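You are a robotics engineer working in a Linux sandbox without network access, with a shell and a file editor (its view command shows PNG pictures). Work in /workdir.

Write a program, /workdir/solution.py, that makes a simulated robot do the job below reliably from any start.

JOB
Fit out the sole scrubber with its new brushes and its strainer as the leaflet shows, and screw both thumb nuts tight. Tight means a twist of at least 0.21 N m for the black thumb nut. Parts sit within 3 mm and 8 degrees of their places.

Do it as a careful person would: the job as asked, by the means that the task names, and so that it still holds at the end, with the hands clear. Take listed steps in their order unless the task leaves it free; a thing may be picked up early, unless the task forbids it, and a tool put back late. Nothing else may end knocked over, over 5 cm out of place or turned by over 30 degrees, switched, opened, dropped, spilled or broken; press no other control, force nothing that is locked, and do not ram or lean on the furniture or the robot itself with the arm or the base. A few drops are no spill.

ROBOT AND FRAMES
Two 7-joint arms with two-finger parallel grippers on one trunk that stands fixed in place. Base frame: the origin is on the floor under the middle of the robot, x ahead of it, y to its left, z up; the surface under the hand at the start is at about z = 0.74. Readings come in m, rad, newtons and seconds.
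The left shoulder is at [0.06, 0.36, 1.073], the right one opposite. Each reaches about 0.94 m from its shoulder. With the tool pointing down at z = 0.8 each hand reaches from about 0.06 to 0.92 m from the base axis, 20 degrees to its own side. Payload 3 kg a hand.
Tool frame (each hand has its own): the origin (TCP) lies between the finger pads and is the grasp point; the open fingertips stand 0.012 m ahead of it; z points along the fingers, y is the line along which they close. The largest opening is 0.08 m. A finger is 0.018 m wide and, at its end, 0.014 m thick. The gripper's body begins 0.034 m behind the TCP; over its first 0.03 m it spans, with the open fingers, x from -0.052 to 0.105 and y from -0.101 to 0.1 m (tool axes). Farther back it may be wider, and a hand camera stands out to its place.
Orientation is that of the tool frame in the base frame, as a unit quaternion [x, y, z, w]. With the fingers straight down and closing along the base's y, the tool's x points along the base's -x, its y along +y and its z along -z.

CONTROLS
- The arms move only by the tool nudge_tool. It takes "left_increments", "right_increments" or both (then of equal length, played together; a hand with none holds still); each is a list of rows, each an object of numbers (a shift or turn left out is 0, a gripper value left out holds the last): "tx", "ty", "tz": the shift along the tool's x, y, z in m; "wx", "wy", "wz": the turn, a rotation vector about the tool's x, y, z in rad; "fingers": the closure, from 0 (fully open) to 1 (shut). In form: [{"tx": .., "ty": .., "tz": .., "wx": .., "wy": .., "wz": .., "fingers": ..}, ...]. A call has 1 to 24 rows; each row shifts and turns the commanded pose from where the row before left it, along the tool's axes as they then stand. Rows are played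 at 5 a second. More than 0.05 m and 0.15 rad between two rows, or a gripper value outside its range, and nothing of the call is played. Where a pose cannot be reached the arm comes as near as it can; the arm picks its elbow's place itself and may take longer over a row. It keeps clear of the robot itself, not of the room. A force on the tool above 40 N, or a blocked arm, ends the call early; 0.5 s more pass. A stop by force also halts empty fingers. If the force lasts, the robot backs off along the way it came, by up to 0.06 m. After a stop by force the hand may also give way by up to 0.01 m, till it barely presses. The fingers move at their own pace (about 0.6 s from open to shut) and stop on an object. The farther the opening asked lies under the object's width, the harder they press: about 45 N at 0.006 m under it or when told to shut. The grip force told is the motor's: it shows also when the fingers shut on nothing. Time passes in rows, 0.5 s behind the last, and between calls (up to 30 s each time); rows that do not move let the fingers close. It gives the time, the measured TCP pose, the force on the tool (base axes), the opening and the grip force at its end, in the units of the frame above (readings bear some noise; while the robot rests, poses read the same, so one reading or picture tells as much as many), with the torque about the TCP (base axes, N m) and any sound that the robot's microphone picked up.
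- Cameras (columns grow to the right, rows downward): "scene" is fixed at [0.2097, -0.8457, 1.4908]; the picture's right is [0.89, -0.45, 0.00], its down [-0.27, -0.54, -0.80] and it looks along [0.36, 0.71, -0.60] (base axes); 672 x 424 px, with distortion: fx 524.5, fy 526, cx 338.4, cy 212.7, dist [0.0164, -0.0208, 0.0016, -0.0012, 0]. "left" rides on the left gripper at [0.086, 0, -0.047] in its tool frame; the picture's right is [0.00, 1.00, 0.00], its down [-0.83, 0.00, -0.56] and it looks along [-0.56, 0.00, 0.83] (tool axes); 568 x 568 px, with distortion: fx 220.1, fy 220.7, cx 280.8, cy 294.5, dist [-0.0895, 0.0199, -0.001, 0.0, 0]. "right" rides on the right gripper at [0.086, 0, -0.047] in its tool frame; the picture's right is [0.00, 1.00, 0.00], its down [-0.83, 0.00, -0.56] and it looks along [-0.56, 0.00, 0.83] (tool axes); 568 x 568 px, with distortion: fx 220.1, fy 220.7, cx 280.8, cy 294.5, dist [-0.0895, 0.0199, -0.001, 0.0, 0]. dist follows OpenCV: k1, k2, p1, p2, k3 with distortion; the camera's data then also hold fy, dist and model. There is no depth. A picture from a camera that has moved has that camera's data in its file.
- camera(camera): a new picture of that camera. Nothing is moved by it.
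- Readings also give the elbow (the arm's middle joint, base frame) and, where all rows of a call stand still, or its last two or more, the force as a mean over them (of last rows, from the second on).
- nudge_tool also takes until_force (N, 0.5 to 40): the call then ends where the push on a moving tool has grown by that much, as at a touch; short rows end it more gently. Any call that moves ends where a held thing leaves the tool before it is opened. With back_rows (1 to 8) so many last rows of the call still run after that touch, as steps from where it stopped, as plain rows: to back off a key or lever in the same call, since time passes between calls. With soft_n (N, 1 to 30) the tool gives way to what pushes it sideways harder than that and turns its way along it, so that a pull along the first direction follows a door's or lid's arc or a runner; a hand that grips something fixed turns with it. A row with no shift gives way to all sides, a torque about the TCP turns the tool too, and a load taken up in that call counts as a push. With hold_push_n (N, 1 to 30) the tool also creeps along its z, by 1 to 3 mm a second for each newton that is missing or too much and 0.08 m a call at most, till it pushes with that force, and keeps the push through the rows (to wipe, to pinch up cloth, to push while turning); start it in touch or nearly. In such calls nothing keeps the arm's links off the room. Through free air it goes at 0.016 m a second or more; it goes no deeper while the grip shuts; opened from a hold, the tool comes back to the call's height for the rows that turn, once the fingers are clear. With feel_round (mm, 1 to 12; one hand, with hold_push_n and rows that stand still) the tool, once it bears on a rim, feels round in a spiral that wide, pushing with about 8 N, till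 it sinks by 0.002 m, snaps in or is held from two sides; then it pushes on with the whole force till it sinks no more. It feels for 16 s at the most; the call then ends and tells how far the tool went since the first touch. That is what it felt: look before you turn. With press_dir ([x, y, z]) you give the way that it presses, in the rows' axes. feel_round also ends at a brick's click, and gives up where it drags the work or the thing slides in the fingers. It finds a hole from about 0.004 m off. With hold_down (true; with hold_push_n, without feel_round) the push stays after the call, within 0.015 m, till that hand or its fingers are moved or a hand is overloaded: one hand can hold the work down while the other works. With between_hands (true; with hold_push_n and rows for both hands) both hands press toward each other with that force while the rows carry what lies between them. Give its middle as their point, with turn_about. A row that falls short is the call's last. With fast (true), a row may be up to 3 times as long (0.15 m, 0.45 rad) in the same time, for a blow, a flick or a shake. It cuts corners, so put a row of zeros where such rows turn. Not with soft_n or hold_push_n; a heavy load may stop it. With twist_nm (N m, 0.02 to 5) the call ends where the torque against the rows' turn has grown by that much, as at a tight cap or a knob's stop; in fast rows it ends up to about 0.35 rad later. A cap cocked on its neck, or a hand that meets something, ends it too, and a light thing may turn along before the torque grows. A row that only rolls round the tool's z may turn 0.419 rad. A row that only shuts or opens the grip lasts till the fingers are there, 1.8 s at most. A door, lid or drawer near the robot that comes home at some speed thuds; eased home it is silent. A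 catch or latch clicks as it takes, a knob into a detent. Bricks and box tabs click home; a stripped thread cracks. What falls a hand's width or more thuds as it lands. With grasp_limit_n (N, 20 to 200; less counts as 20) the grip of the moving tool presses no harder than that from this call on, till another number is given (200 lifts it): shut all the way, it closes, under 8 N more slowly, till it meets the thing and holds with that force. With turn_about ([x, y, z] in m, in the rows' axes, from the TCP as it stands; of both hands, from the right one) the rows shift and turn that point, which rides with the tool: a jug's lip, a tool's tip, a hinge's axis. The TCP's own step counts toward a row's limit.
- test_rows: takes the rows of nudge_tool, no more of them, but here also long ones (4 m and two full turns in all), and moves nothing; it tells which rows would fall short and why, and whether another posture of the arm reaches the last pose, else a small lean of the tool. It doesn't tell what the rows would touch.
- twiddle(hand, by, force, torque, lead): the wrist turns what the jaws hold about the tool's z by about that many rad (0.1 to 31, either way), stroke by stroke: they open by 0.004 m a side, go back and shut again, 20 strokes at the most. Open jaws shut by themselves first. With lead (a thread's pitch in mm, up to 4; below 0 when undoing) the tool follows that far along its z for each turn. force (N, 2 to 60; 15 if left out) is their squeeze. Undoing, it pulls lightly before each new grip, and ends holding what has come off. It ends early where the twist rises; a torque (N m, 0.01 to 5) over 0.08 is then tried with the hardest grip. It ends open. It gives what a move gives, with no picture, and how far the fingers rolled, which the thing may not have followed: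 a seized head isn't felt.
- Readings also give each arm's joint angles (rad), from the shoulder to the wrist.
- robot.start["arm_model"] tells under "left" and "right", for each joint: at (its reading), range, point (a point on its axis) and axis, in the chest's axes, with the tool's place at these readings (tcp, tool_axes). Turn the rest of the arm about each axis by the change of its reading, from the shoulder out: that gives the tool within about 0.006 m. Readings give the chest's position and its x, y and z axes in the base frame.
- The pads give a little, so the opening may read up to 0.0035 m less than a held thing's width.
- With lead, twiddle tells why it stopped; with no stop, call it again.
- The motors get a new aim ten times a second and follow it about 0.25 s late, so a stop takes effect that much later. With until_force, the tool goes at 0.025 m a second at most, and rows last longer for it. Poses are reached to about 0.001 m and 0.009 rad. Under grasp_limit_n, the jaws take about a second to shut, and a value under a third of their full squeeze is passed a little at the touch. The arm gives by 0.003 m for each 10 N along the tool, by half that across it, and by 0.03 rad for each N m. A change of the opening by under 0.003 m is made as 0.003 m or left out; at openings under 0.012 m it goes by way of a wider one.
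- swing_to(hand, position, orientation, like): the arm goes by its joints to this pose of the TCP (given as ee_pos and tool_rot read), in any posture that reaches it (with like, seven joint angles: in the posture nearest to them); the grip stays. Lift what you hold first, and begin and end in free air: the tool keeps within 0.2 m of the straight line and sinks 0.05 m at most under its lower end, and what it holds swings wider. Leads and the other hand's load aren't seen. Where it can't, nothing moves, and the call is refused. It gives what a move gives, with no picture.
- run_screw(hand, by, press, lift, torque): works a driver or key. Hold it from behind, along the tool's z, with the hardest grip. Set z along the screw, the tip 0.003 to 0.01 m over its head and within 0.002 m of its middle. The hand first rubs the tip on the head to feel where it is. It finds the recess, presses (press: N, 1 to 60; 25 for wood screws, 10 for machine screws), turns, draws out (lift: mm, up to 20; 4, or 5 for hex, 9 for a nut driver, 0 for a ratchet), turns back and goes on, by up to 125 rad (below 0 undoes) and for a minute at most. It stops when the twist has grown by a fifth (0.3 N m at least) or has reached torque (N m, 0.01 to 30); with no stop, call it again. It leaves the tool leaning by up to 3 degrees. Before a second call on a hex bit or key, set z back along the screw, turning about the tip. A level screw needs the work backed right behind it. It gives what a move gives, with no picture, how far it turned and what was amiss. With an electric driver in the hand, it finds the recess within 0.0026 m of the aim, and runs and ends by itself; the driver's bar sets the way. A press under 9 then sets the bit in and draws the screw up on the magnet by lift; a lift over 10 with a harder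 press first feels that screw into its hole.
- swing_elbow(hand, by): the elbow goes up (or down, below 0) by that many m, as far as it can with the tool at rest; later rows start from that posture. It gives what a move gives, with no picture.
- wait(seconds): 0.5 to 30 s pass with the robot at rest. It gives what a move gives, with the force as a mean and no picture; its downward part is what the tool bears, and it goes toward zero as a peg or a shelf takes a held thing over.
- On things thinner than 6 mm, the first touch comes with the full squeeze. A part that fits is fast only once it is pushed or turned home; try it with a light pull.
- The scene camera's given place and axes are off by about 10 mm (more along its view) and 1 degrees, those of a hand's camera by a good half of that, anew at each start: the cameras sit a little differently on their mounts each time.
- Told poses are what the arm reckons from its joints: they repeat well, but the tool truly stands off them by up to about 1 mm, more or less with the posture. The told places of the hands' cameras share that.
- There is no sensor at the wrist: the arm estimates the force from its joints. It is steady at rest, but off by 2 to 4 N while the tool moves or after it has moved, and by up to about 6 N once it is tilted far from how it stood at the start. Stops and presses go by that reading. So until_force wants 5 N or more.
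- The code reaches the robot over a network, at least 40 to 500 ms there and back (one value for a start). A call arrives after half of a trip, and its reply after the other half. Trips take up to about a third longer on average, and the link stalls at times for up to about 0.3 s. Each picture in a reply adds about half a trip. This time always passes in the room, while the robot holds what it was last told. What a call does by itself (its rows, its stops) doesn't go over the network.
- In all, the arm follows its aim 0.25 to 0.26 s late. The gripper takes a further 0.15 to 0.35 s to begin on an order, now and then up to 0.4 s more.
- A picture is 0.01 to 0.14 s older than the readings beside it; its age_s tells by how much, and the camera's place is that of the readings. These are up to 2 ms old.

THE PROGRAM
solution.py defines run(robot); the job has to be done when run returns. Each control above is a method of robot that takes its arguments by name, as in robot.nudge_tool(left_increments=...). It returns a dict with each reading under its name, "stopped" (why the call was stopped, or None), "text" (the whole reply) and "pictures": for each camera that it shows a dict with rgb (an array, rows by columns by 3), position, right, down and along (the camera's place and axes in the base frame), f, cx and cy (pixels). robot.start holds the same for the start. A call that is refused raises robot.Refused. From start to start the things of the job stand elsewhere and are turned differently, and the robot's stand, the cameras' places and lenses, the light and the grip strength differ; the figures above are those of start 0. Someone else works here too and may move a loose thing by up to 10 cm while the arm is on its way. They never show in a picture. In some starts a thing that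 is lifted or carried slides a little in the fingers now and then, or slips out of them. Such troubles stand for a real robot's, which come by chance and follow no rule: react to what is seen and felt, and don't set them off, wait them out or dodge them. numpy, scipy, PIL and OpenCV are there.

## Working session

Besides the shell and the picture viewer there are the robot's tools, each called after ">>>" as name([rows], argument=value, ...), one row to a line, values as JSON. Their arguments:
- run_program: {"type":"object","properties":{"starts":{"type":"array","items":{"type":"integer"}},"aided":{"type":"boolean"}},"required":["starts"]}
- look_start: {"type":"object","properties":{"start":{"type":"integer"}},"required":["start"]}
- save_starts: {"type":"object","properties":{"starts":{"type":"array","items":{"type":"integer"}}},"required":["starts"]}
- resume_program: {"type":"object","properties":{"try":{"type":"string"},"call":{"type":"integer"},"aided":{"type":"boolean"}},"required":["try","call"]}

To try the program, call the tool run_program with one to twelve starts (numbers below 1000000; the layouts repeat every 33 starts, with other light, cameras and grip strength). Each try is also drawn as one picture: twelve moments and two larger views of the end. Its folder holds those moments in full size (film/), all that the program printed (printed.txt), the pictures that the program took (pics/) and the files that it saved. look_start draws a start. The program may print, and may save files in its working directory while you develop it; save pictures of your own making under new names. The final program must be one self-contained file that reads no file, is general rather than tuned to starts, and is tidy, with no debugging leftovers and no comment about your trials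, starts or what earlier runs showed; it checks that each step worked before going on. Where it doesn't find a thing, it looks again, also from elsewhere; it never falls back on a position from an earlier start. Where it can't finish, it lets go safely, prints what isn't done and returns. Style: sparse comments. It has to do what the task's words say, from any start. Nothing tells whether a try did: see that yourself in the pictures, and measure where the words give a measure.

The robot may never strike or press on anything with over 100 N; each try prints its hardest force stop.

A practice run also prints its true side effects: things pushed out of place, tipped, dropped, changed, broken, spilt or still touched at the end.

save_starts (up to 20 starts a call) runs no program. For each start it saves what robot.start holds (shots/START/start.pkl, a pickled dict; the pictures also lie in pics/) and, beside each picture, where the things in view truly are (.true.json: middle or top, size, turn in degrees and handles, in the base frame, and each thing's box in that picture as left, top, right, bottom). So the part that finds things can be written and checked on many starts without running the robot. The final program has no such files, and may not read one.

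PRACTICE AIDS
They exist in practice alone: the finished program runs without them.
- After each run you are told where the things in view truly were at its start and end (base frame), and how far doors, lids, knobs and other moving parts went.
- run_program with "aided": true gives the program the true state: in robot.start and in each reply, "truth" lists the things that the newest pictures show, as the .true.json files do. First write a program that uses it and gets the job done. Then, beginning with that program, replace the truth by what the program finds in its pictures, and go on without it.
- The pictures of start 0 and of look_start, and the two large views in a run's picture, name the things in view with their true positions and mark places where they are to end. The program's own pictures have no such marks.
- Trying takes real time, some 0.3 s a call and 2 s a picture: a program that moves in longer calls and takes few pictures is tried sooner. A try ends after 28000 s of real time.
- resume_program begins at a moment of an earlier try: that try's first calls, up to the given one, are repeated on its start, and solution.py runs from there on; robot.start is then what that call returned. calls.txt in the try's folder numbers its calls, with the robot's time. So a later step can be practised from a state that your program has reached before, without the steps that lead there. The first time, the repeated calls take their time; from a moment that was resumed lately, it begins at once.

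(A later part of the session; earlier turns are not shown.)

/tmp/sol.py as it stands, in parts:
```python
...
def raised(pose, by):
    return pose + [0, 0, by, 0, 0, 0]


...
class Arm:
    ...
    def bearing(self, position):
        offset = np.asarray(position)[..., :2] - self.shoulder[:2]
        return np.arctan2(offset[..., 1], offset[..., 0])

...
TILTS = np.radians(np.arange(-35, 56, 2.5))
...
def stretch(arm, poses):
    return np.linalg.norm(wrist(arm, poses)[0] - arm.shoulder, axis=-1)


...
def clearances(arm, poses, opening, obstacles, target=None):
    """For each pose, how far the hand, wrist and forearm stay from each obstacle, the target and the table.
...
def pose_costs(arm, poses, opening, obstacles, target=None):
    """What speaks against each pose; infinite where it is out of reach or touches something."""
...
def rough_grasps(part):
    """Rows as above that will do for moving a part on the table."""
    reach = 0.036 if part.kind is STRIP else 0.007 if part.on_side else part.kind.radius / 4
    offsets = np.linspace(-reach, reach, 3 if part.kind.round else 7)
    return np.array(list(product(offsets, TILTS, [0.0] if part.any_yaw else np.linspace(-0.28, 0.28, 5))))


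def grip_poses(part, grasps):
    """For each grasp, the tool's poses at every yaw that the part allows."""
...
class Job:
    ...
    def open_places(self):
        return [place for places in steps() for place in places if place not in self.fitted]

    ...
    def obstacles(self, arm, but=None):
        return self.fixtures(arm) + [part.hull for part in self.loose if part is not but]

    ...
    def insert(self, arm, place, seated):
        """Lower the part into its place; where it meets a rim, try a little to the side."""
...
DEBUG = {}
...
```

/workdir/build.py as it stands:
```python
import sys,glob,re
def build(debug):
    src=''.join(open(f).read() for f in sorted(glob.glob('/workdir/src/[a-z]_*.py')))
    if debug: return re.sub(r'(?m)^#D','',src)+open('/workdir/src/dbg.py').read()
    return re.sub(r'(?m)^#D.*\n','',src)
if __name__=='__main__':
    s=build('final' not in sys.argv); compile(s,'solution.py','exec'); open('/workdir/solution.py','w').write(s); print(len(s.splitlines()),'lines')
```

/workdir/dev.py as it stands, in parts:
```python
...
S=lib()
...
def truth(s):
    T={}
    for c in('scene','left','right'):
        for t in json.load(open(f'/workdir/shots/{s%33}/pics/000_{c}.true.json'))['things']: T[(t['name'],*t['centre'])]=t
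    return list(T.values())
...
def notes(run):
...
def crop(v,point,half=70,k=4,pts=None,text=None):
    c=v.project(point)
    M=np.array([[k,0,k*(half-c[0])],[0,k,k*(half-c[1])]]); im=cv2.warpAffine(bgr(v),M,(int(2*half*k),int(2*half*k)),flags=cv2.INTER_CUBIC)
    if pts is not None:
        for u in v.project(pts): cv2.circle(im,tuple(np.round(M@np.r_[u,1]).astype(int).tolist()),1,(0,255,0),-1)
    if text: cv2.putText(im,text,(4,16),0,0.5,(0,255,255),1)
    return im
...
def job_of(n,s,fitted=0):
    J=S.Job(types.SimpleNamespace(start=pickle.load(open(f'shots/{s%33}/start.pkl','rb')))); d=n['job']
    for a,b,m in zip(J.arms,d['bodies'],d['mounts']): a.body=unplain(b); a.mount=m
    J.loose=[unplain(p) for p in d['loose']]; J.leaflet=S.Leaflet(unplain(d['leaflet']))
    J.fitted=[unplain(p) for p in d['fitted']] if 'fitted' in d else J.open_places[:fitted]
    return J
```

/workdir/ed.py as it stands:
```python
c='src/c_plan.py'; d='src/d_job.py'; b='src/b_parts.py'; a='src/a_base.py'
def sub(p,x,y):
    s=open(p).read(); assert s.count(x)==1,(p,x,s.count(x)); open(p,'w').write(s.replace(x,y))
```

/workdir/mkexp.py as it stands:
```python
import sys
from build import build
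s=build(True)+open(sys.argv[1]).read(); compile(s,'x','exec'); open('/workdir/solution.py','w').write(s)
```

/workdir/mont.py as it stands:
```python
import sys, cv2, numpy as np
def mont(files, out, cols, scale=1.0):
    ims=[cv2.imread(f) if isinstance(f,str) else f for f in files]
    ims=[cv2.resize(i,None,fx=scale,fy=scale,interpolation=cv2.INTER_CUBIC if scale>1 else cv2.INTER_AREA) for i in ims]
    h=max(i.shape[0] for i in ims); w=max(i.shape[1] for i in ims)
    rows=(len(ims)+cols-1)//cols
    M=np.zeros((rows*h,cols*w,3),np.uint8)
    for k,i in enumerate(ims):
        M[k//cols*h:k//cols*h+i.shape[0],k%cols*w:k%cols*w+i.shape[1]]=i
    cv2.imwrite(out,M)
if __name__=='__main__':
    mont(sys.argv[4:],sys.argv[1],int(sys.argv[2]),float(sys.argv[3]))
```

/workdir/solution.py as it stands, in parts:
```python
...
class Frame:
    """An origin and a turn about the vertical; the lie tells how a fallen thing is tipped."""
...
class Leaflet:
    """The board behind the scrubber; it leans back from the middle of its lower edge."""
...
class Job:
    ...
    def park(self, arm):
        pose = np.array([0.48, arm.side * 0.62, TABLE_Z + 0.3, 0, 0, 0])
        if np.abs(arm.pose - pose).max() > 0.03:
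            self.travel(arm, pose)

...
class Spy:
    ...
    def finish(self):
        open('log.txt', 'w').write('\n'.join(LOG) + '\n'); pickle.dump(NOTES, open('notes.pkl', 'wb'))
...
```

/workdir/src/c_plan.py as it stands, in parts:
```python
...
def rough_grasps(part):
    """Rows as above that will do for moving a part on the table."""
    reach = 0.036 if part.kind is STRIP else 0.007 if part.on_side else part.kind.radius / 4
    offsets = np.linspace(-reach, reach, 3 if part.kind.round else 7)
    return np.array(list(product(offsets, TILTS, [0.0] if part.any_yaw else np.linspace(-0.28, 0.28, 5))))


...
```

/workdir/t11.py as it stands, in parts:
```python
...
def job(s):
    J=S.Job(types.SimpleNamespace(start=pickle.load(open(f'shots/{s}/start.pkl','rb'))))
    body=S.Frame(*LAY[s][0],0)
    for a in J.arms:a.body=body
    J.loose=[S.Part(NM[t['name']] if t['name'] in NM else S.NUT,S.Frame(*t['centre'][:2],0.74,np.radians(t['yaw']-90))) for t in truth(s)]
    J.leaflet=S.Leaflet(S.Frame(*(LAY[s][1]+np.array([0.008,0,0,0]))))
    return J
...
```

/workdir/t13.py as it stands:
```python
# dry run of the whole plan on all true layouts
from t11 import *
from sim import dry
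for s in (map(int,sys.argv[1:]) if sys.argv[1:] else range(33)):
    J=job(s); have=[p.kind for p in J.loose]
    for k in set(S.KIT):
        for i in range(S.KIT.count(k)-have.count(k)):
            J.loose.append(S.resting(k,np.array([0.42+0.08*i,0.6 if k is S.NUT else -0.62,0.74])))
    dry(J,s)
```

```bash
cd /workdir && cat t11.py | head -40; cat > /tmp/q.py <<'EOF'
import sys; sys.path.insert(0,'/workdir')
from t11 import *
J=job(20)
J.fitted=J.open_places[:9]
for pl in J.fitted:
    c=[p for p in J.loose if p.kind is pl.kind]
    if c: J.loose.remove(c[0])
for p in J.loose: print(p.kind.name,p.frame.origin)
print(J.leaflet.frame.origin,J.leaflet.frame.yaw,J.arms[0].body.origin,J.arms[0].body.yaw)
p=[p for p in J.loose if p.kind is S.BLUE_RING and abs(p.frame.origin[1]-0.03)<0.01][0]
for arm in J.arms:
    g=S.rough_grasps(p); P=S.grip_poses(p,g).reshape(-1,6)
    c=S.pose_costs(arm,P,p.width+0.012,J.obstacles(arm,p),p.hull); room=S.DEBUG['room']
    for k in np.argsort(-room.min(1))[:4]: print(arm.name,P[k,:3],np.degrees(P[k,3:]),'%.1f'%c[k],(room[k].min()*1000).round(1),room[k].argmin(),np.sort(room[k])[:3]*1000, S.stretch(arm,P[k]))
    print([type(o).__name__ for o in J.obstacles(arm,p)].index('Leaflet'))
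EOF
python /tmp/q.py
```

```text
# pick feasibility of nominal / moved / fallen parts on all layouts
from dev import *
import types,time
from itertools import product
LAY=pickle.load(open('lay.pkl','rb'))
def job(s):
    J=S.Job(types.SimpleNamespace(start=pickle.load(open(f'shots/{s}/start.pkl','rb'))))
    body=S.Frame(*LAY[s][0],0)
    for a in J.arms:a.body=body
    J.loose=[S.Part(NM[t['name']] if t['name'] in NM else S.NUT,S.Frame(*t['centre'][:2],0.74,np.radians(t['yaw']-90))) for t in truth(s)]
    J.leaflet=S.Leaflet(S.Frame(*(LAY[s][1]+np.array([0.008,0,0,0]))))
    return J
def free(J,part,but):
    pts=part.frame.to_world(part.kind.points)
    return min(o.distance(pts).min() for o in J.obstacles(J.arms[0],but))>0.001 and pts[:,0].min()>0.32
def cases(s,rng,n,fall):
    J=job(s)
    for places in S.steps():
        for place in places:
            ps=[p for p in J.loose if p.kind is place.kind]
            if ps:
                p=ps[rng.integers(len(ps))]
                for k in range(n):
                    for _ in range(20):
                        a=rng.uniform(0,6.28); r=rng.uniform(0.02,0.1) if not fall else abs(rng.normal(0,0.07))
                        lie=([S.UPRIGHT]+p.kind.falls)[rng.integers(len(p.kind.falls)+1)] if fall else S.UPRIGHT
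                        q=S.resting(p.kind,p.frame.origin+[r*np.cos(a),r*np.sin(a),0],rng.uniform(0,6.28) if fall else p.frame.yaw,lie)
                        if free(J,q,p): break
                    else: continue
                    J.loose.remove(p); J.loose.append(q); yield J,q,place; J.loose.remove(q); J.loose.append(p)
                J.loose.remove(p)
            J.fitted.append(place)
def feasible(J,q,G,alone=False):
    keep=J.loose
    if alone: J.loose=[q]
    r=any(np.isfinite(J.pick_options(a,q,G)[1]).any() for a in J.arms)
    J.loose=keep; return r
if __name__=='__main__':
  for fall in(0,1):
    rng=np.random.default_rng(fall); C=np.zeros(5,int); bad=[]
blue ring [0.847 0.032 0.74 ]
white ring [0.464 0.326 0.74 ]
clamp flange [0.852 0.15  0.74 ]
spacer [ 0.482 -0.095  0.74 ]
blue ring [ 0.842 -0.22   0.74 ]
spacer [ 0.724 -0.433  0.74 ]
white ring [ 0.757 -0.524  0.74 ]
clamp flange [ 0.661 -0.26   0.74 ]
[ 0.935 -0.051  0.74 ] -0.08000000000000002 [ 0.665 -0.05   0.79 ] 0
left [0.847 0.032 0.756] [50.  52.5  0. ] inf 0.0 0 [0. 0. 0.] 0.8506155631027452
left [0.847 0.032 0.756] [140.   52.5   0. ] inf 0.0 0 [0. 0. 0.] 0.6931753504113015
left [0.847 0.032 0.756] [130.   52.5   0. ] inf 0.0 0 [0. 0. 0.] 0.6966101775606204
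left [0.847 0.032 0.756] [120.   52.5   0. ] inf 0.0 0 [0. 0. 0.] 0.7039150621940471
13
right [0.847 0.032 0.756] [ 0. 55.  0.] inf 0.0 0 [0. 0. 0.] 0.9867890000722859
right [0.847 0.032 0.756] [100.  55.   0.] inf 0.0 0 [0. 0. 0.] 0.8780876455095737
right [0.847 0.032 0.756] [90. 55.  0.] inf 0.0 0 [0. 0. 0.] 0.9061183625899856
right [0.847 0.032 0.756] [80. 55.  0.] inf 0.0 0 [0. 0. 0.] 0.932289056609428
13
```

```bash
cd /workdir && cat > /tmp/q.py <<'EOF'
import sys; sys.path.insert(0,'/workdir')
from t11 import *
J=job(20)
J.fitted=J.open_places[:9]
for pl in J.fitted:
    c=[p for p in J.loose if p.kind is pl.kind]
    if c: J.loose.remove(c[0])
p=[p for p in J.loose if p.kind is S.BLUE_RING and abs(p.frame.origin[1]-0.03)<0.01][0]
for arm in J.arms:
    g=S.rough_grasps(p); P=S.grip_poses(p,g).reshape(-1,6); O=J.obstacles(arm,p)
    room=S.clearances(arm,P,p.width+0.012,O,p.hull); sp=S.stretch(arm,P); sp2=S.stretch(arm,S.raised(P,0.1)); tw=arm.side*(P[:,3]-arm.bearing(P))
    ok=(sp<0.73)&(tw>-3.6)&(tw<2.0)
    for k in np.argsort(-np.where(ok,room.min(1),-1))[:10]: print(arm.name,P[k,:3],np.degrees(P[k,3:]),np.argsort(room[k])[:3],(np.sort(room[k])[:3]*1000).round(1), '%.3f %.3f tw %.2f'%(sp[k],sp2[k],tw[k]))
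print([(i,type(o).__name__,o.frame.origin.round(2)) for i,o in enumerate(O)])
EOF
python /tmp/q.py
```

```text
left [0.84  0.033 0.757] [-190.    32.5    0. ] [9 2 5] [-2.9 -2.5  4.9] 0.691 0.671 tw -2.92
left [0.847 0.032 0.757] [-190.    32.5    0. ] [ 2 11  9] [-4.3  0.   0.3] 0.697 0.677 tw -2.92
left [0.84  0.033 0.757] [-190.   30.    0.] [ 2  9 11] [-4.9  2.8  6.4] 0.693 0.674 tw -2.92
left [0.847 0.032 0.757] [-190.   35.    0.] [2 9 5] [-5.8 -3.3  0.6] 0.696 0.674 tw -2.92
left [0.845 0.039 0.756] [-70. -20.   0.] [ 0  2 15] [-6.  1. 19.] 0.730 0.718 tw -0.83
left [0.849 0.025 0.757] [-70.  -27.5   0. ] [ 0  2 15] [-6.   0.9  6.3] 0.728 0.714 tw -0.82
left [0.854 0.032 0.757] [-180.   35.    0.] [ 9  2 11] [-6.7 -6.5 -4.3] 0.706 0.686 tw -2.75
left [0.85  0.026 0.757] [-60. -35.   0.] [ 2  0 22] [-6.8 -5.4  1.2] 0.714 0.697 tw -0.65
left [0.847 0.032 0.757] [-180.    32.5    0. ] [ 2 11  5] [-6.9  0.2  0.3] 0.702 0.683 tw -2.75
left [0.847 0.032 0.757] [-70. -25.   0.] [ 0  2 15] [-6.9  1.  10.2] 0.727 0.714 tw -0.83
right [0.84  0.031 0.757] [190.   32.5   0. ] [9 2 5] [-2.9 -2.5  0.7] 0.716 0.698 tw -2.85
right [0.847 0.032 0.757] [190.  35.   0.] [2 9 5] [-5.8 -4.7 -2.8] 0.719 0.700 tw -2.85
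right [0.84  0.031 0.757] [190.  30.   0.] [2 9 5] [-6.2  2.8  6.1] 0.719 0.702 tw -2.85
right [0.847 0.032 0.757] [190.   32.5   0. ] [ 2 11  9] [-6.7 -1.2  0.1] 0.722 0.704 tw -2.85
right [0.84  0.03  0.757] [200.  30.   0.] [ 2  9 11] [-8.3 -2.8  1.8] 0.716 0.698 tw -3.03
right [0.84  0.03  0.757] [200.   32.5   0. ] [ 9 11  2] [-8.6 -2.8 -1.3] 0.713 0.694 tw -3.03
right [0.84  0.032 0.757] [180.   32.5   0. ] [2 9 5] [-8.8 -3.4 -0.1] 0.721 0.704 tw -2.68
right [0.854 0.033 0.757] [190.  35.   0.] [ 9 11  2] [-9.1 -7.8 -7.7] 0.725 0.707 tw -2.86
right [0.847 0.032 0.757] [200.   32.5   0. ] [ 2  9 11] [-9.8 -4.5  1.2] 0.720 0.700 tw -3.03
right [0.84  0.031 0.757] [190.  35.   0.] [2 9 5] [-10.2  -8.6  -4.6] 0.714 0.694 tw -2.85
[(0, 'Solid', array([ 0.66, -0.05,  0.79])), (1, 'Solid', array([ 0.66, -0.05,  0.79])), (2, 'Solid', array([0.68, 0.03, 0.79])), (3, 'Solid', array([ 0.68, -0.13,  0.79])), (4, 'Solid', array([ 0.61, -0.05,  0.78])), (5, 'Solid', array([ 0.68, -0.02,  0.78])), (6, 'Solid', array([ 0.68, -0.08,  0.78])), (7, 'Solid', array([0.68, 0.03, 0.79])), (8, 'Solid', array([ 0.68, -0.13,  0.79])), (9, 'Solid', array([0.68, 0.03, 0.8 ])), (10, 'Solid', array([ 0.68, -0.13,  0.8 ])), (11, 'Solid', array([0.68, 0.03, 0.82])), (12, 'Solid', array([ 0.68, -0.13,  0.82])), (13, 'Leaflet', array([ 0.94, -0.05,  0.74])), (14, 'Solid', array([0.46, 0.33, 0.74])), (15, 'Solid', array([0.85, 0.15, 0.74])), (16, 'Solid', array([ 0.48, -0.1 ,  0.74])), (17, 'Solid', array([ 0.84, -0.22,  0.74])), (18, 'Solid', array([ 0.72, -0.43,  0.74])), (19, 'Solid', array([ 0.76, -0.52,  0.74])), (20, 'Solid', array([ 0.66, -0.26,  0.74]))]
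```

>>> look_start(start=20)

```text
time_s: 0.0
left_ee_pos: [0.4937, 0.1769, 1.1692]
left_tool_rot: [0.001, 1.0, 0.0, 0.0]
left_contact_force: [0.0, 0.0, 0.0]
left_wrist_torque: [0.0, 0.0, 0.0]
left_finger_gap: 0.08
left_grasp_force: 0.1
left_joint angles: [0.227, -0.288, 0.154, 2.124, 0.044, 1.3, 0.361]
left_elbow: [0.046, 0.3501, 1.399]
right_ee_pos: [0.5648, -0.2553, 1.0593]
right_tool_rot: [-0.001, 1.0, 0.0, 0.0]
right_contact_force: [0.0, 0.0, 0.0]
right_wrist_torque: [0.0, 0.0, 0.0]
right_finger_gap: 0.08
right_grasp_force: 0.1
right_joint angles: [0.108, -0.082, 0.093, 2.197, 0.009, 1.026, 0.195]
right_elbow: [0.1151, -0.3459, 1.3951]
chest position: [-0.0002, -0.0, 1.073]
chest axes: [[1.0, 0.0004, 0.0], [-0.0004, 1.0, 0.0], [0.0, 0.0, 1.0]]
pictures: runs/022_start20/pics/000_scene.png, runs/022_start20/pics/000_right.png, runs/022_start20/pics/000_left.png
```

View /workdir/runs/022_start20/pics/000_scene.png

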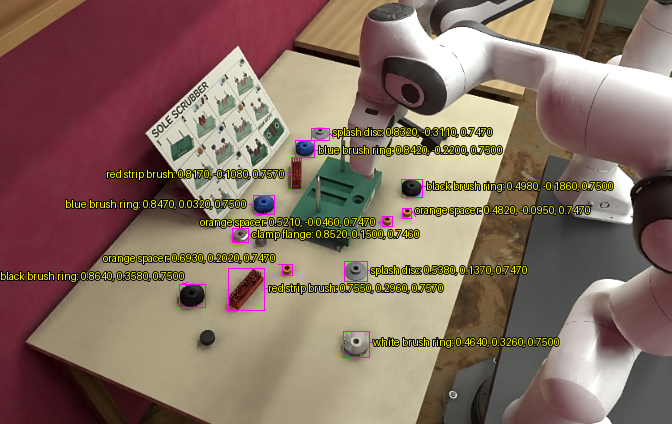

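```bash
cd /workdir && cat > /tmp/q.py <<'EOF'
import sys; sys.path.insert(0,'/workdir')
from t11 import *
for nfit in (9,0):
  J=job(20)
  J.fitted=J.open_places[:nfit]
  for pl in J.fitted:
    c=[p for p in J.loose if p.kind is pl.kind]
    if c: J.loose.remove(c[0])
  p=[p for p in J.loose if p.kind is S.BLUE_RING and abs(p.frame.origin[1]-0.03)<0.01][0]
  S.YAWS=np.radians(np.arange(-230,231,5))
  for lift in (0,0.006):
   for arm in J.arms:
    g=np.array(list(product([-0.007,0,0.007],S.TILTS,[-0.14,0,0.14]))); P=S.raised(S.grip_poses(p,g).reshape(-1,6),lift); O=J.obstacles(arm,p)
    sp=S.stretch(arm,P);tw=arm.side*(P[:,3]-arm.bearing(P)); P=P[(sp<0.717)&(tw>-3.3)&(tw<1.75)]
    room=S.clearances(arm,P,p.width+0.012,O,p.hull); sp=S.stretch(arm,P)
    for r in(0,1):
      for k in np.argsort(-np.where((P[:,5]!=0)==r,room.min(1),-1))[:2]: print(nfit,lift,arm.name,P[k,:3],np.degrees(P[k,3:]),np.argsort(room[k])[:3],(np.sort(room[k])[:3]*1000).round(1), '%.3f'%(sp[k]))
EOF
python /tmp/q.py
```

```text
9 0 left [0.84  0.033 0.757] [-190.    32.5    0. ] [9 2 5] [-2.9 -2.5  4.9] 0.691
9 0 left [0.847 0.032 0.757] [-185.    32.5    0. ] [ 2  9 11] [-3.3  0.2  0.4] 0.700
9 0 left [0.843 0.037 0.763] [-50.    -30.     -8.021] [ 2  0 22] [ 7.4  7.5 14.7] 0.711
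9 0 left [0.843 0.038 0.763] [-55.    -30.     -8.021] [ 0 22  2] [ 7.  14.7 15.4] 0.715
9 0 right [0.84  0.031 0.757] [190.   32.5   0. ] [9 2 5] [-2.9 -2.5  0.7] 0.716
9 0 right [0.84  0.03  0.757] [195.   32.5   0. ] [ 9 11  2] [-7.   0.1  1.7] 0.714
9 0 right [0.84  0.031 0.763] [185.     32.5    -8.021] [5 2 9] [0.8 1.4 3.8] 0.711
9 0 right [0.84  0.032 0.763] [180.     32.5    -8.021] [5 9 2] [-0.2  3.1  3.6] 0.713
9 0.006 left [0.84  0.033 0.763] [-190.    32.5    0. ] [ 2  9 11] [1.  1.4 7.3] 0.690
9 0.006 left [0.84  0.034 0.763] [-195.    32.5    0. ] [ 9  2 11] [-2.   0.7  1.6] 0.687
9 0.006 left [0.843 0.038 0.769] [-55.    -30.     -8.021] [ 0  2 22] [12.8 20.4 20.7] 0.714
9 0.006 left [0.843 0.037 0.769] [-50.    -30.     -8.021] [2 0 5] [12.5 13.2 16.9] 0.709
9 0.006 right [0.84  0.031 0.763] [190.   32.5   0. ] [2 9 5] [1.  1.4 6.6] 0.715
9 0.006 right [0.84  0.03  0.763] [195.   32.5   0. ] [ 9 11  2] [-2.   1.6  1.8] 0.713
9 0.006 right [0.84  0.032 0.769] [180.     32.5    -8.021] [2 5 9] [4.3 5.8 7.6] 0.711
9 0.006 right [0.847 0.032 0.769] [180.     35.     -8.021] [5 2 9] [1.6 3.5 5.1] 0.715
0 0 left [0.847 0.032 0.757] [-195.   35.    0.] [ 2 19 20] [ 1.   9.4 16.3] 0.693
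0 0 left [0.854 0.03  0.757] [-200.   40.    0.] [ 2  0 19] [ 0.8  6.1 10.9] 0.695
0 0 left [0.843 0.037 0.763] [-50.    -30.     -8.021] [ 2  0 21] [ 7.4  7.5 14.7] 0.711
0 0 left [0.843 0.038 0.763] [-55.    -30.     -8.021] [ 0 21  2] [ 7.  14.7 15.4] 0.715
0 0 right [0.847 0.032 0.757] [200.   37.5   0. ] [2 0 3] [ 2.8  7.8 15. ] 0.715
0 0 right [0.84  0.03  0.757] [195.   32.5   0. ] [ 2 19  0] [ 1.7 12.5 18.5] 0.714
0 0 right [0.847 0.032 0.763] [190.     37.5    -8.021] [ 2  0 19] [ 2.7  8.9 11.2] 0.712
0 0 right [0.847 0.032 0.763] [185.     37.5    -8.021] [ 2 19  3] [ 2.6  4.7 11.9] 0.713
0 0.006 left [0.854 0.03  0.763] [-200.    42.5    0. ] [ 0  2 19] [ 2.3  2.9 14.2] 0.692
0 0.006 left [0.854 0.03  0.763] [-195.    37.5    0. ] [ 2 19  0] [ 1.3 10.9 16.2] 0.697
0 0.006 left [0.843 0.038 0.769] [-55.    -30.     -8.021] [ 0  2 21] [12.8 20.4 20.7] 0.714
0 0.006 left [0.843 0.037 0.769] [-50.    -30.     -8.021] [ 2  0 21] [12.5 13.2 20.7] 0.709
0 0.006 right [0.847 0.032 0.763] [200.   37.5   0. ] [2 0 3] [ 2.8 13.6 14.5] 0.713
0 0.006 right [0.84  0.03  0.763] [195.   32.5   0. ] [ 2 19  0] [ 1.8 17.  18.5] 0.713
0 0.006 right [0.84  0.031 0.769] [185.     35.     -8.021] [ 2 19  3] [ 5.9  6.6 14.9] 0.707
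0 0.006 right [0.847 0.032 0.769] [185.     37.5    -8.021] [ 2 19  3] [ 5.   8.8 11.4] 0.711
```

```bash
cd /workdir && cat > /tmp/p.py <<'EOF'
from ed import *
sub(c,'''    return np.array(list(product(offsets, TILTS, [0.0] if part.any_yaw else np.linspace(-0.28, 0.28, 5))))''',
'''    rolls = 0.14 * (np.arange(-1, 2) if part.any_yaw else np.arange(-2, 3))
    return np.array(list(product(offsets, TILTS, rolls)))''')
EOF
python /tmp/p.py
(timeout 570 python t13.py 20 $(seq 9 19) > /tmp/o1 2>&1 &  timeout 570 python t13.py $(seq 21 32) > /tmp/o2 2>&1; wait; cat /tmp/o1 /tmp/o2); python mkexp.py /tmp/e1.py
```

```text
20 t6/1 STAGE blue ring l c10 y-50 t-28 r-8; STAGE thumb nut l c0 y10 t0 r0
9 t4/1 clamp flange r c15 y20 t-30 r0
10 t4/1 STAGE spacer r c4 y20 t-12 r8
11 t4/1 
12 t4/1 
13 t4/1 red strip brush l c19 y-70 t-20 r0
14 t3/1 red strip brush r c20 y-67 t5 r0
15 t4/1 
16 t4/1 
17 t4/1 
18 t5/1 STAGE white ring l c4 y30 t7 r-8
19 t4/1 STAGE red strip brush l c0 y-53 t-2 r0
21 t4/1 STAGE red strip brush l c5 y-96 t5 r8
22 t4/1 
23 t5/1 
24 t5/1 STAGE red strip brush l c8 y-80 t-15 r8
25 t5/1 
26 t4/1 
27 t6/1 
28 t4/1 
29 t5/1 
30 t4/1 
31 t5/1 spacer r c23 y190 t40 r0
32 t4/1 STAGE red strip brush l c4 y80 t10 r-8
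```

```bash
cd /workdir && tail -32 runs/021_start15/solution.py | cut -c1-220; sed -n '1,60p' runs/016_start1/log.txt | cut -c1-200; sed -n '140,150p' runs/016_start1/calls.txt
```

```text
        self.r, self.start, self.Refused = robot, robot.start, robot.Refused; DEBUG['calls'] = 0
    def __getattr__(self, name):
        def call(**k):
            rep = getattr(self.r, name)(**k); DEBUG['calls'] += 1
            if name == 'camera': DEBUG['pic'] = '%03d_%s' % (DEBUG['calls'], k['camera']); DEBUG['truth'] = rep.get('truth')
            for line in rep['text'].splitlines():
                if any(w in line.lower() for w in ('sound', 'heard', 'thud', 'click', 'microphone')): log('  SOUND', line[:200])
            if rep.get('stopped') and 'changed by as much' not in rep['stopped'] and name != 'twiddle': log('  STOP', rep['stopped'])
            return rep
        return call
    def finish(self):
        open('log.txt', 'w').write('\n'.join(LOG) + '\n'); pickle.dump(NOTES, open('notes.pkl', 'wb'))
def wrist_error(arm):
    m = arm.robot.start['arm_model'][arm.name]; q = arm.read('joint angles'); p = np.array(m['point'][5], float)
    for k in range(4, -1, -1):
        p = Rotation.from_rotvec(np.array(m['axis'][k]) * (q[k] - m['at'][k])).apply(p - m['point'][k]) + m['point'][k]
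    return 1000 * np.linalg.norm(p + arm.robot.start['chest position'] - wrist(arm, arm.measured())[0])
KIT = [place.kind for places in steps() for place in places]

def run(robot):
    robot = Spy(robot); arm = Arm(robot, 'left'); arm.body = Frame(0.615, 0.05, 0.79, 0)
    arm.move(np.array([0.5, 0.45, 0.98, 0, 0, 0]), opening=0.04)
    H = hand_balls(0.04); base = None
    for x, yaw, tilt, roll in [(0.45, 0, t, 0) for t in (40, 50, 55, 60, 65, 70, 80)] + [(0.45, 0, 45, 15), (0.45, 0, 45, -15), (0.45, 0, 55, 10), (0.45, 0, 55, -10), (0.6, 0, 0, 15), (0.6, 0, 0, 30), (0.6, 0, 0, 40), (0
        pose = np.r_[x, 0.45, 0.74, np.radians([yaw, tilt, roll])]
        low = -((H[:, :3] @ tool_axes(pose).T)[:, 2] - H[:, 3]).min()
        low = max(low, -clearances(arm, pose[None], 0.04, [])[0, -1])
        arm.move(at_height(pose, 0.93), raised(pose, low + 0.03))
        st = arm.move(raised(pose, low - 0.02), step=0.003, until_force=6); arm.rest()
        m = arm.measured()
        print(yaw, tilt, roll, 'model %.1f touch %.1f' % (low * 1000, (m[2] - 0.74) * 1000), (st or '')[:18], (m - pose)[4:].round(2), arm.read('joint angles').round(1)[[2, 4, 5]], 'w%.0f' % wrist_error(arm))
        arm.move(at_height(arm.pose, 0.93))
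20 cal left [-1.3, -2.3, 6.6, 2.2, -1.0, 1.0] [0.614, -0.148, 0.79] 0.0003 True
41 cal right [-0.6, 1.6, 1.2, -5.1, -1.1, -1.4] [0.616, -0.15, 0.791] 0.0002 True
78 survey 19 of 19
78 strainer right 7.3 [0.487, -0.232, 0.766, 0.0, -0.349, 0.0] [0.558, -0.15, 0.806, 0.175, -0.349, 0.0] Place
82  look 0.43 [0.1, 0.3] q [-1.9, -0.2, 2.2, 2.8, -0.1, -0.1, 0.5] w 138
87  gap -0.3 [-0.0, 0.3, -0.375] 22.6
91  body [-0.7, 0.2] 0.0001 q [-1.2, 0.2, 1.6, 2.4, -0.5, 0.4, 0.6] w 16
95  in [0.0, 0.0] True [0.311, -0.171, -0.036] 5 [2.7, 2.4, 0.2]
102  seated 0.42 0.27
102 red strip brush right 2.5 [0.733, -0.357, 0.772, 0.619, 0.175, 0.0] [0.672, -0.175, 0.812, 0.0, 0.175, 0.0] Place
102   unwind [-0.927, -0.051, 1.333, 2.461, -0.089, 0.353, 0.316]
107  look 0.66 [-0.4, 0.3] q [-0.0, 0.7, 0.1, 1.6, -0.1, 1.0, -0.5] w 1
112  gap -0.8 [-0.235, -1.833, -0.301] 22.8
116  body [0.0, -0.0] -0.0001 q [0.2, 0.5, 0.1, 1.6, 0.0, 1.2, 0.3] w 2
121  in [0.0, 0.0] False [0.115, 0.224, -1.323] 5 [0.2, 0.8, 0.7]
128  seated 0.56 0.61
131  seated 0.53 0.67
134  seated 0.46 0.36
134 red strip brush left 9.1 [0.783, 0.064, 0.773, -1.318, -0.349, 0.0] [0.598, -0.123, 0.813, 0.0, -0.349, 0.0] Place
138  look 0.52 [-0.4, 0.8] q [0.1, 0.9, 0.3, 1.3, 0.0, 0.8, -1.0] w 19
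143  gap -1.1 [0.241, 0.742, -0.275] 23.3
145   STOP stopped in row 6 (left hand): the held thing left the tool; the commanded pose is now the measured one
145   TRAVEL stopped in row 6 (left hand): the held thing left the tool; the commanded pose is now the measured one [0.782, 0.065, 0.958, -1.324, -0.347, 0.003] [0.598, -0.123, 0.98, 0.0, -0.349, 0.0]
147  MISHAP it slipped from the fingers
184 survey 17 of 17 ('red strip brush', 97)
184  MISHAP the hands cannot get at it
221 survey 17 of 17 ('red strip brush', 97)
221  MISHAP the hands cannot get at it
140 265.2 s nudge_tool
141 266.8 s nudge_tool
142 268.2 s wait
143 268.6 s camera
144 270.1 s nudge_tool
145 272.0 s nudge_tool
146 273.4 s wait
147 273.8 s camera
148 277.8 s nudge_tool
149 279.2 s wait
150 279.6 s camera
```

```bash
cd /workdir && cat > mkres.py <<'EOF'
# experiment that goes on with the job from a moment of an earlier try:  mkres.py RUN NFITTED_EXPR BODY
from dev import *
from build import build
run=sys.argv[1]; s=int(run.split('start')[1]); n=[n for n in notes(run) if n['label']=='survey'][0]; J=job_of(n,s)
L=lambda x:np.asarray(x,float).tolist()
code='''
def run(robot):
    robot = Spy(robot); job = Job(robot)
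    for arm, body, mount, home, q in zip(job.arms, %r, %r, %r, %r):
        arm.body, arm.mount, arm.home, arm.home_joints = Frame(*body), np.array(mount), np.array(home), np.array(q)
    job.leaflet = Leaflet(Frame(*%r)); P = job.open_places; job.fitted = %s
    try:
%s
    except Exception:
        import traceback; print(traceback.format_exc()[-600:])
    for arm in job.arms: job.park(arm)
    robot.finish()
'''%([L([*a.body.origin,a.body.yaw]) for a in J.arms],[L(a.mount) for a in J.arms],[L(a.home) for a in J.arms],[L(a.home_joints) for a in J.arms],L([*J.leaflet.frame.origin,J.leaflet.frame.yaw]),sys.argv[2],'\n'.join('        '+l for l in sys.argv[3].split('\\n')))
s=build(True)+code; compile(s,'x','exec'); open('solution.py','w').write(s)
EOF
python mkres.py 016_start1 "[P[0],P[2]]" "job.upset={STRIP}; job.survey(); job.fit(P[1:3])"; tail -14 solution.py | cut -c1-150
```

```text
    return 1000 * np.linalg.norm(p + arm.robot.start['chest position'] - wrist(arm, arm.measured())[0])
KIT = [place.kind for places in steps() for place in places]

def run(robot):
    robot = Spy(robot); job = Job(robot)
    for arm, body, mount, home, q in zip(job.arms, [[0.6144291993299734, -0.14809180844574715, 0.7898202346279073, 0.000346736880717758], [0.615714023
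        arm.body, arm.mount, arm.home, arm.home_joints = Frame(*body), np.array(mount), np.array(home), np.array(q)
    job.leaflet = Leaflet(Frame(*[0.876429183099401, -0.13799818948982912, 0.7398202346279072, -0.009653263119282246])); P = job.open_places; job.fitt
    try:
        job.upset={STRIP}; job.survey(); job.fit(P[1:3])
    except Exception:
        import traceback; print(traceback.format_exc()[-600:])
    for arm in job.arms: job.park(arm)
    robot.finish()
```

>>> resume_program(try="016_start1", call=147, aided=true)

```text
start 1: the program ran to its end; ended at 1665 s after 690 calls; force stops 0; side effects: none; picture: runs/023_start1/film.png
truly, at the start (base frame, m): splash disc middle [0.684, 0.032, 0.747], turned 176.0 degrees; black brush ring middle [0.473, 0.153, 0.75], turned 92.0 degrees; orange spacer middle [0.785, -0.076, 0.747], turned 8.0 degrees; blue brush ring middle [0.512, 0.029, 0.75], turned -40.0 degrees; orange spacer middle [0.631, 0.284, 0.747], turned -126.0 degrees; white brush ring middle [0.658, 0.133, 0.75], turned 54.0 degrees; clamp flange middle [0.773, 0.328, 0.746], turned 12.0 degrees; red strip brush middle [0.792, 0.03, 0.757], turned -165.0 degrees; splash disc middle [0.467, -0.078, 0.747], turned 175.0 degrees; black brush ring middle [0.44, -0.474, 0.75], turned 145.0 degrees; orange spacer middle [0.743, -0.169, 0.747], turned -65.0 degrees; blue brush ring middle [0.594, -0.399, 0.75], turned 143.0 degrees; orange spacer middle [0.806, -0.184, 0.747], turned -96.0 degrees; white brush ring middle [0.665, -0.538, 0.75], turned -52.0 degrees; clamp flange middle [0.772, -0.464, 0.746], turned 1.0 degrees; red strip brush middle [0.703, -0.377, 0.757], turned 125.0 degrees
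truly, at the end (base frame, m): black brush ring middle [0.473, 0.153, 0.75], turned 92.0 degrees; orange spacer middle [0.785, -0.076, 0.747], turned 8.0 degrees; blue brush ring middle [0.512, 0.029, 0.75], turned -40.0 degrees; orange spacer middle [0.631, 0.284, 0.747], turned -126.0 degrees; white brush ring middle [0.655, 0.142, 0.75], turned 48.0 degrees; clamp flange middle [0.773, 0.328, 0.746], turned 12.0 degrees; red strip brush middle [0.381, 0.297, 0.755], turned 110.0 degrees; splash disc middle [0.467, -0.078, 0.747], turned 175.0 degrees; black brush ring middle [0.44, -0.474, 0.75], turned 145.0 degrees; orange spacer middle [0.743, -0.169, 0.747], turned -65.0 degrees; blue brush ring middle [0.594, -0.399, 0.75], turned 143.0 degrees; orange spacer middle [0.806, -0.184, 0.747], turned -96.0 degrees; white brush ring middle [0.665, -0.538, 0.75], turned -52.0 degrees; clamp flange middle [0.772, -0.464, 0.746], turned 1.0 degrees; red strip brush middle [0.636, -0.175, 0.796], turned 89.0 degrees; drain strainer middle [0.556, -0.15, 0.794], turned 47.0 degrees
Traceback (most recent call last):
  File "solution.py", line 1342, in run
    job.upset={STRIP}; job.survey(); job.fit(P[1:3])
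                                     ~~~~~~~^^^^^^^^
  File "solution.py", line 1272, in fit
    raise Trouble(f"a {kind.name} could not be fitted: {why}")
<run_path>.Trouble: a red strip brush could not be fitted: it slipped from the fingers
```

```bash
cd /workdir && cut -c1-230 runs/023_start1/log.txt | head -90
```

```text
44  inspect red strip brush [669.3, 75.5] 2 0:0.17 97:0.37 97:0.23 180:0.19 true [94]
44 survey 17 of 17 ('red strip brush', 97)
44 red strip brush left 7.8 [0.703, 0.066, 0.766, -0.281, 0.262, -0.28] [0.475, 0.294, 0.766, -0.175, 0.262, 0.0] STAGE
47  look 0.44 [-0.7, -0.4] q [0.1, 0.9, 0.4, 1.2, 0.0, 1.3, 0.1] w 14
52  gap 1.9 [0.366, 0.926, 2.221] 22.5
56  laid [-0.6, -0.2, 4.8, -3.0, -0.1, 0.9]
62  topple [-0.1, 0.9, -17.7, 4.3, 1.8, -2.2]
63  toppled [5.9, 36.2, -33.0, 4.3, 1.8, -2.2]
110  inspect red strip brush [436.8, 294.4] 2 0:0.19 97:0.43 97:0.37 180:0.21 true [94]
110 survey 17 of 17 ('red strip brush', 97)
110 red strip brush left 0.0 [0.437, 0.294, 0.758, -0.225, 0.0, 0.0] [0.41, 0.3, 0.758, 0.0, 0.0, 0.0] STAGE
113  look 0.40 [0.4, 0.6] q [-0.6, -0.0, 0.8, 2.8, 0.1, 0.4, -0.1] w 5
118  gap -0.8 [0.275, -0.049, 0.779] 23.0
121  laid [1.3, -0.1, 0.979, -0.0, 0.0, 4.0]
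128   unwind [-0.831, -0.257, 1.045, 2.859, 0.52, 0.468, -0.272]
174  inspect red strip brush [409.1, 298.9] 2 0:0.21 97:0.36 97:0.23 180:0.21 true [94]
174 survey 17 of 17 ('red strip brush', 97)
174 red strip brush right 0.1 [0.409, 0.298, 0.758, -0.002, 0.0, 0.0] [0.38, 0.3, 0.759, 0.349, 0.0, 0.0] STAGE
179  look 0.38 [1.0, -0.4] q [-1.5, -1.1, 2.2, 1.3, 0.9, 1.2, 0.7] w 36
184  gap -1.0 [0.149, -0.861, 0.079] 23.6
187  laid [0.4, -0.3, -0.4, 2.6, 1.3, 4.3]
194   unwind [-1.438, -1.121, 2.218, 1.208, 0.876, 1.21, 0.429]
239  inspect red strip brush [380.4, 297.7] 2 0:0.21 97:0.47 97:0.29 180:0.25 true [94]
239 survey 17 of 17 ('red strip brush', 97)
239 red strip brush right 0.1 [0.38, 0.297, 0.758, 0.352, 0.0, 0.0] [0.41, 0.3, 0.759, 0.349, 0.0, 0.0] STAGE
244  look 0.37 [1.3, -0.5] q [0.7, 0.9, 0.6, 1.4, -0.6, 1.0, 1.0] w 25
249  gap -1.0 [0.004, 0.539, 0.579] 23.1
253  laid [-0.0, 0.4, 0.744, -1.344, -0.346, 1.97]
303  inspect red strip brush [409.4, 298.4] 2 0:0.19 97:0.44 97:0.29 180:0.22 true [94]
303 survey 17 of 17 ('red strip brush', 97)
303 red strip brush right 0.1 [0.41, 0.298, 0.758, 0.358, 0.0, 0.0] [0.38, 0.27, 0.759, 0.349, 0.0, 0.0] STAGE
308  look 0.39 [1.0, -0.9] q [0.6, 1.0, 0.7, 1.3, -0.7, 1.1, 1.0] w 27
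313  gap -1.0 [0.442, 0.059, -0.021] 23.2
317  laid [0.6, 0.3, -0.756, -1.344, 0.346, -1.97]
367  inspect red strip brush [379.6, 269.5] 2 0:0.24 97:0.42 97:0.29 180:0.25 true [94]
367 survey 17 of 17 ('red strip brush', 97)
367 red strip brush right 0.1 [0.38, 0.268, 0.758, 0.353, 0.0, 0.0] [0.41, 0.3, 0.759, 0.349, 0.0, 0.0] STAGE
372  look 0.40 [1.1, -0.5] q [-1.3, -1.0, 2.2, 1.5, 0.9, 1.1, 0.3] w 39
377  gap -0.5 [0.104, 0.801, 0.479] 22.1
380  laid [-0.2, 0.5, -0.156, 0.625, -0.696, 3.938]
387   unwind [-1.52, -1.164, 2.222, 1.103, 0.881, 1.246, 0.424]
432  inspect red strip brush [408.2, 299.0] 2 0:0.20 97:0.47 97:0.30 180:0.22 true [94]
432 survey 17 of 17 ('red strip brush', 97)
432 red strip brush right 0.1 [0.409, 0.299, 0.758, 0.352, 0.0, 0.0] [0.38, 0.27, 0.759, 0.349, 0.0, 0.0] STAGE
437  look 0.41 [1.0, -0.9] q [0.7, 1.0, 0.6, 1.3, -0.6, 1.0, 1.0] w 23
442  gap -1.0 [1.667, 0.687, 0.779] 23.1
446  laid [0.5, 0.8, 0.744, 2.595, 1.968, 0.35]
493   unwind [-0.81, -0.346, 1.356, 2.918, 0.939, 0.368, -0.347]
498  inspect red strip brush [378.4, 268.4] 2 0:0.22 97:0.49 97:0.30 180:0.24 true [94]
498 survey 17 of 17 ('red strip brush', 97)
498 red strip brush right 0.1 [0.378, 0.268, 0.758, 0.357, 0.0, 0.0] [0.41, 0.3, 0.759, 0.349, 0.0, 0.0] STAGE
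503  look 0.41 [1.3, -1.1] q [0.5, 0.9, 0.8, 1.5, -0.7, 1.0, 1.1] w 33
508  gap -0.8 [-1.031, 0.892, 1.779] 23.4
512  laid [0.7, 0.2, 0.844, 0.628, -1.621, -2.317]
562  inspect red strip brush [411.0, 298.7] 2 0:0.20 97:0.49 97:0.29 180:0.23 true [94]
562 survey 17 of 17 ('red strip brush', 97)
562 red strip brush right 0.1 [0.411, 0.298, 0.758, 0.345, 0.0, 0.0] [0.44, 0.3, 0.759, 0.349, 0.0, 0.0] STAGE
565   SHORT [0.415, 0.298, 0.856, 0.34, -0.004, -0.003] [0.411, 0.298, 0.858, 0.345, 0.0, 0.0] []
565   unwind [-1.524, -1.098, 2.29, 1.244, 0.822, 1.147, 0.382]
570  look 0.40 [1.4, -0.7] q [0.8, 0.9, 0.4, 1.3, -0.4, 1.0, 0.9] w 16
575  gap -1.0 [0.07, -1.049, -1.121] 22.9
577   STOP stopped in row 5 (right hand): the held thing left the tool; the commanded pose is now the measured one
577   TRAVEL stopped in row 5 (right hand): the held thing left the tool; the commanded pose is now the measured one [0.413, 0.297, 0.918, 0.366, -0.001, -0.006] [0.44, 0.3, 0.799, 0.349, 0.0, 0.0]
579  MISHAP it slipped from the fingers
622  inspect red strip brush [407.7, 308.0] 2 0:0.20 97:0.47 97:0.30 180:0.23 true [94]
622 survey 17 of 17 ('red strip brush', 97)
622 red strip brush right 0.1 [0.408, 0.307, 0.758, 0.382, 0.0, 0.0] [0.38, 0.3, 0.759, 0.349, 0.0, 0.0] STAGE
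627  look 0.40 [1.1, -1.0] q [0.7, 1.0, 0.6, 1.2, -0.6, 1.1, 1.0] w 23
632  gap -1.0 [-0.979, -0.168, 0.079] 23.2
636  laid [0.4, -0.2, 0.5, 2.6, 5.9, 1.0]
642  topple [0.2, 0.4, -19.1, 2.6, -1.0, 5.9]
643  toppled [-11.8, 33.0, -48.2, 0.6, 0.0, 0.0]
689  inspect red strip brush [380.7, 299.4] 2 0:0.19 97:0.46 97:0.28 180:0.24 true [94]
689 survey 17 of 17 ('red strip brush', 97)
```

View /workdir/runs/023_start1/film.png

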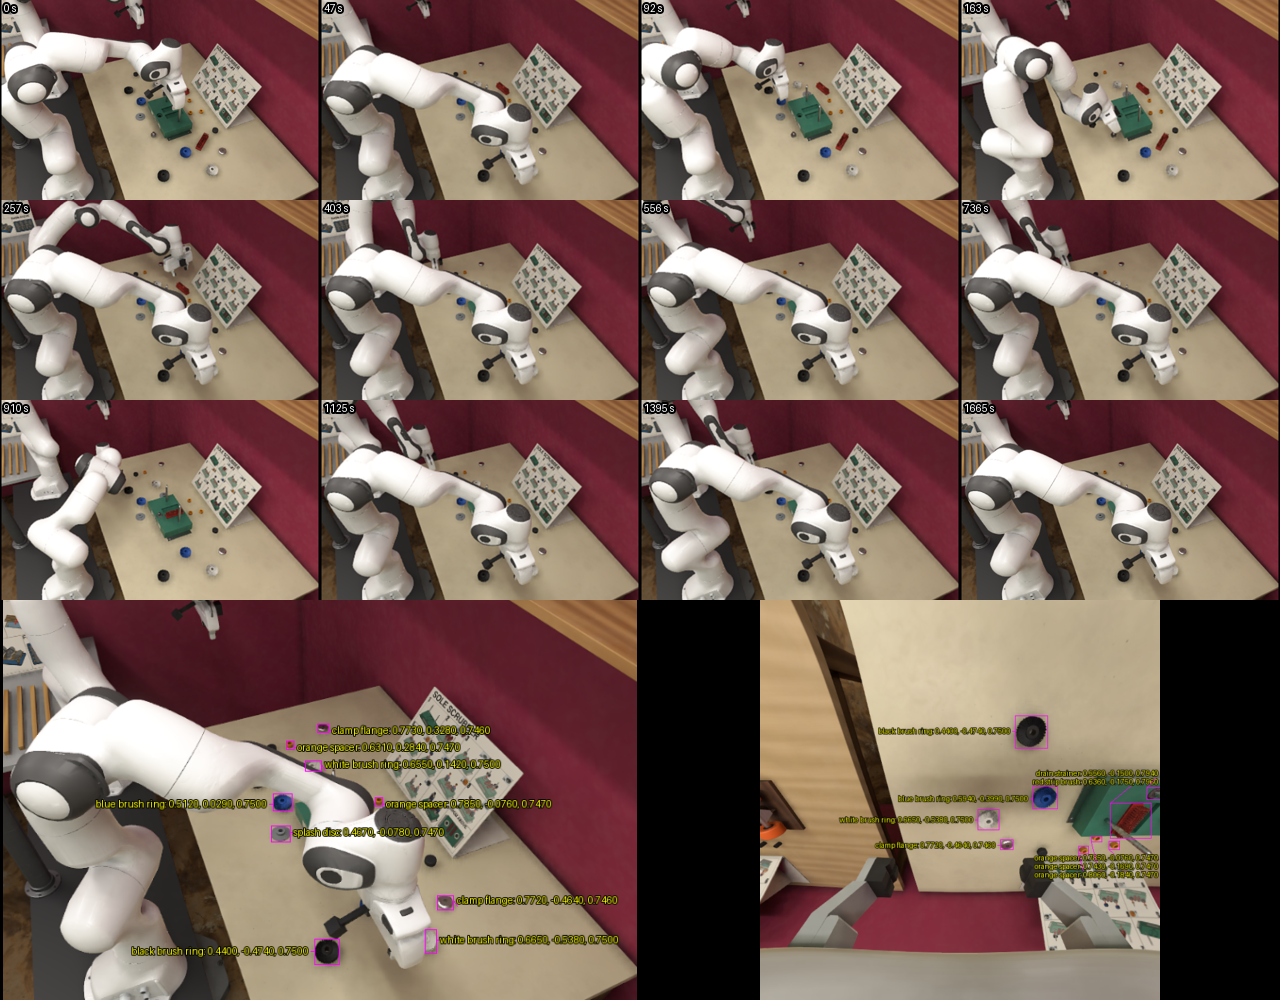

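```bash
cd /workdir && cat > /tmp/q.py <<'EOF'
import sys; sys.path.insert(0,'/workdir')
from dev import *
NN=notes('023_start1'); ims=[]
sel=[n for n in NN if n['label'] in('pick','grip','laid','toppled')]
for n in sel[:8]+sel[-4:]:
    v=n.v; t=[t for t in n['truth'] if 'strip' in t['name'] and t['centre'][2]<0.785]
    print(n['label'],n['call'],v.tcp,[(x['centre'],x.get('tilt'),x['yaw']) for x in t])
    ims.append(crop(v,v.tcp if n['label']!='pick' else n.part.middle,110,1.6,None,'%s %d'%(n['label'],n['call'])))
mont(ims,'v/a.png',4)
EOF
python /tmp/q.py
```

```text
Traceback (most recent call last):
  File "/tmp/q.py", line 3, in <module>
    NN=notes('023_start1'); ims=[]
  File "/workdir/dev.py", line 46, in notes
    if 'pic' in n: n['file']=pics[calls.index(int(n['pic'].split('_')[0]))]
                                  ~~~~~~~~~~~^^^^^^^^^^^^^^^^^^^^^^^^^^^^^
ValueError: 3 is not in list
```

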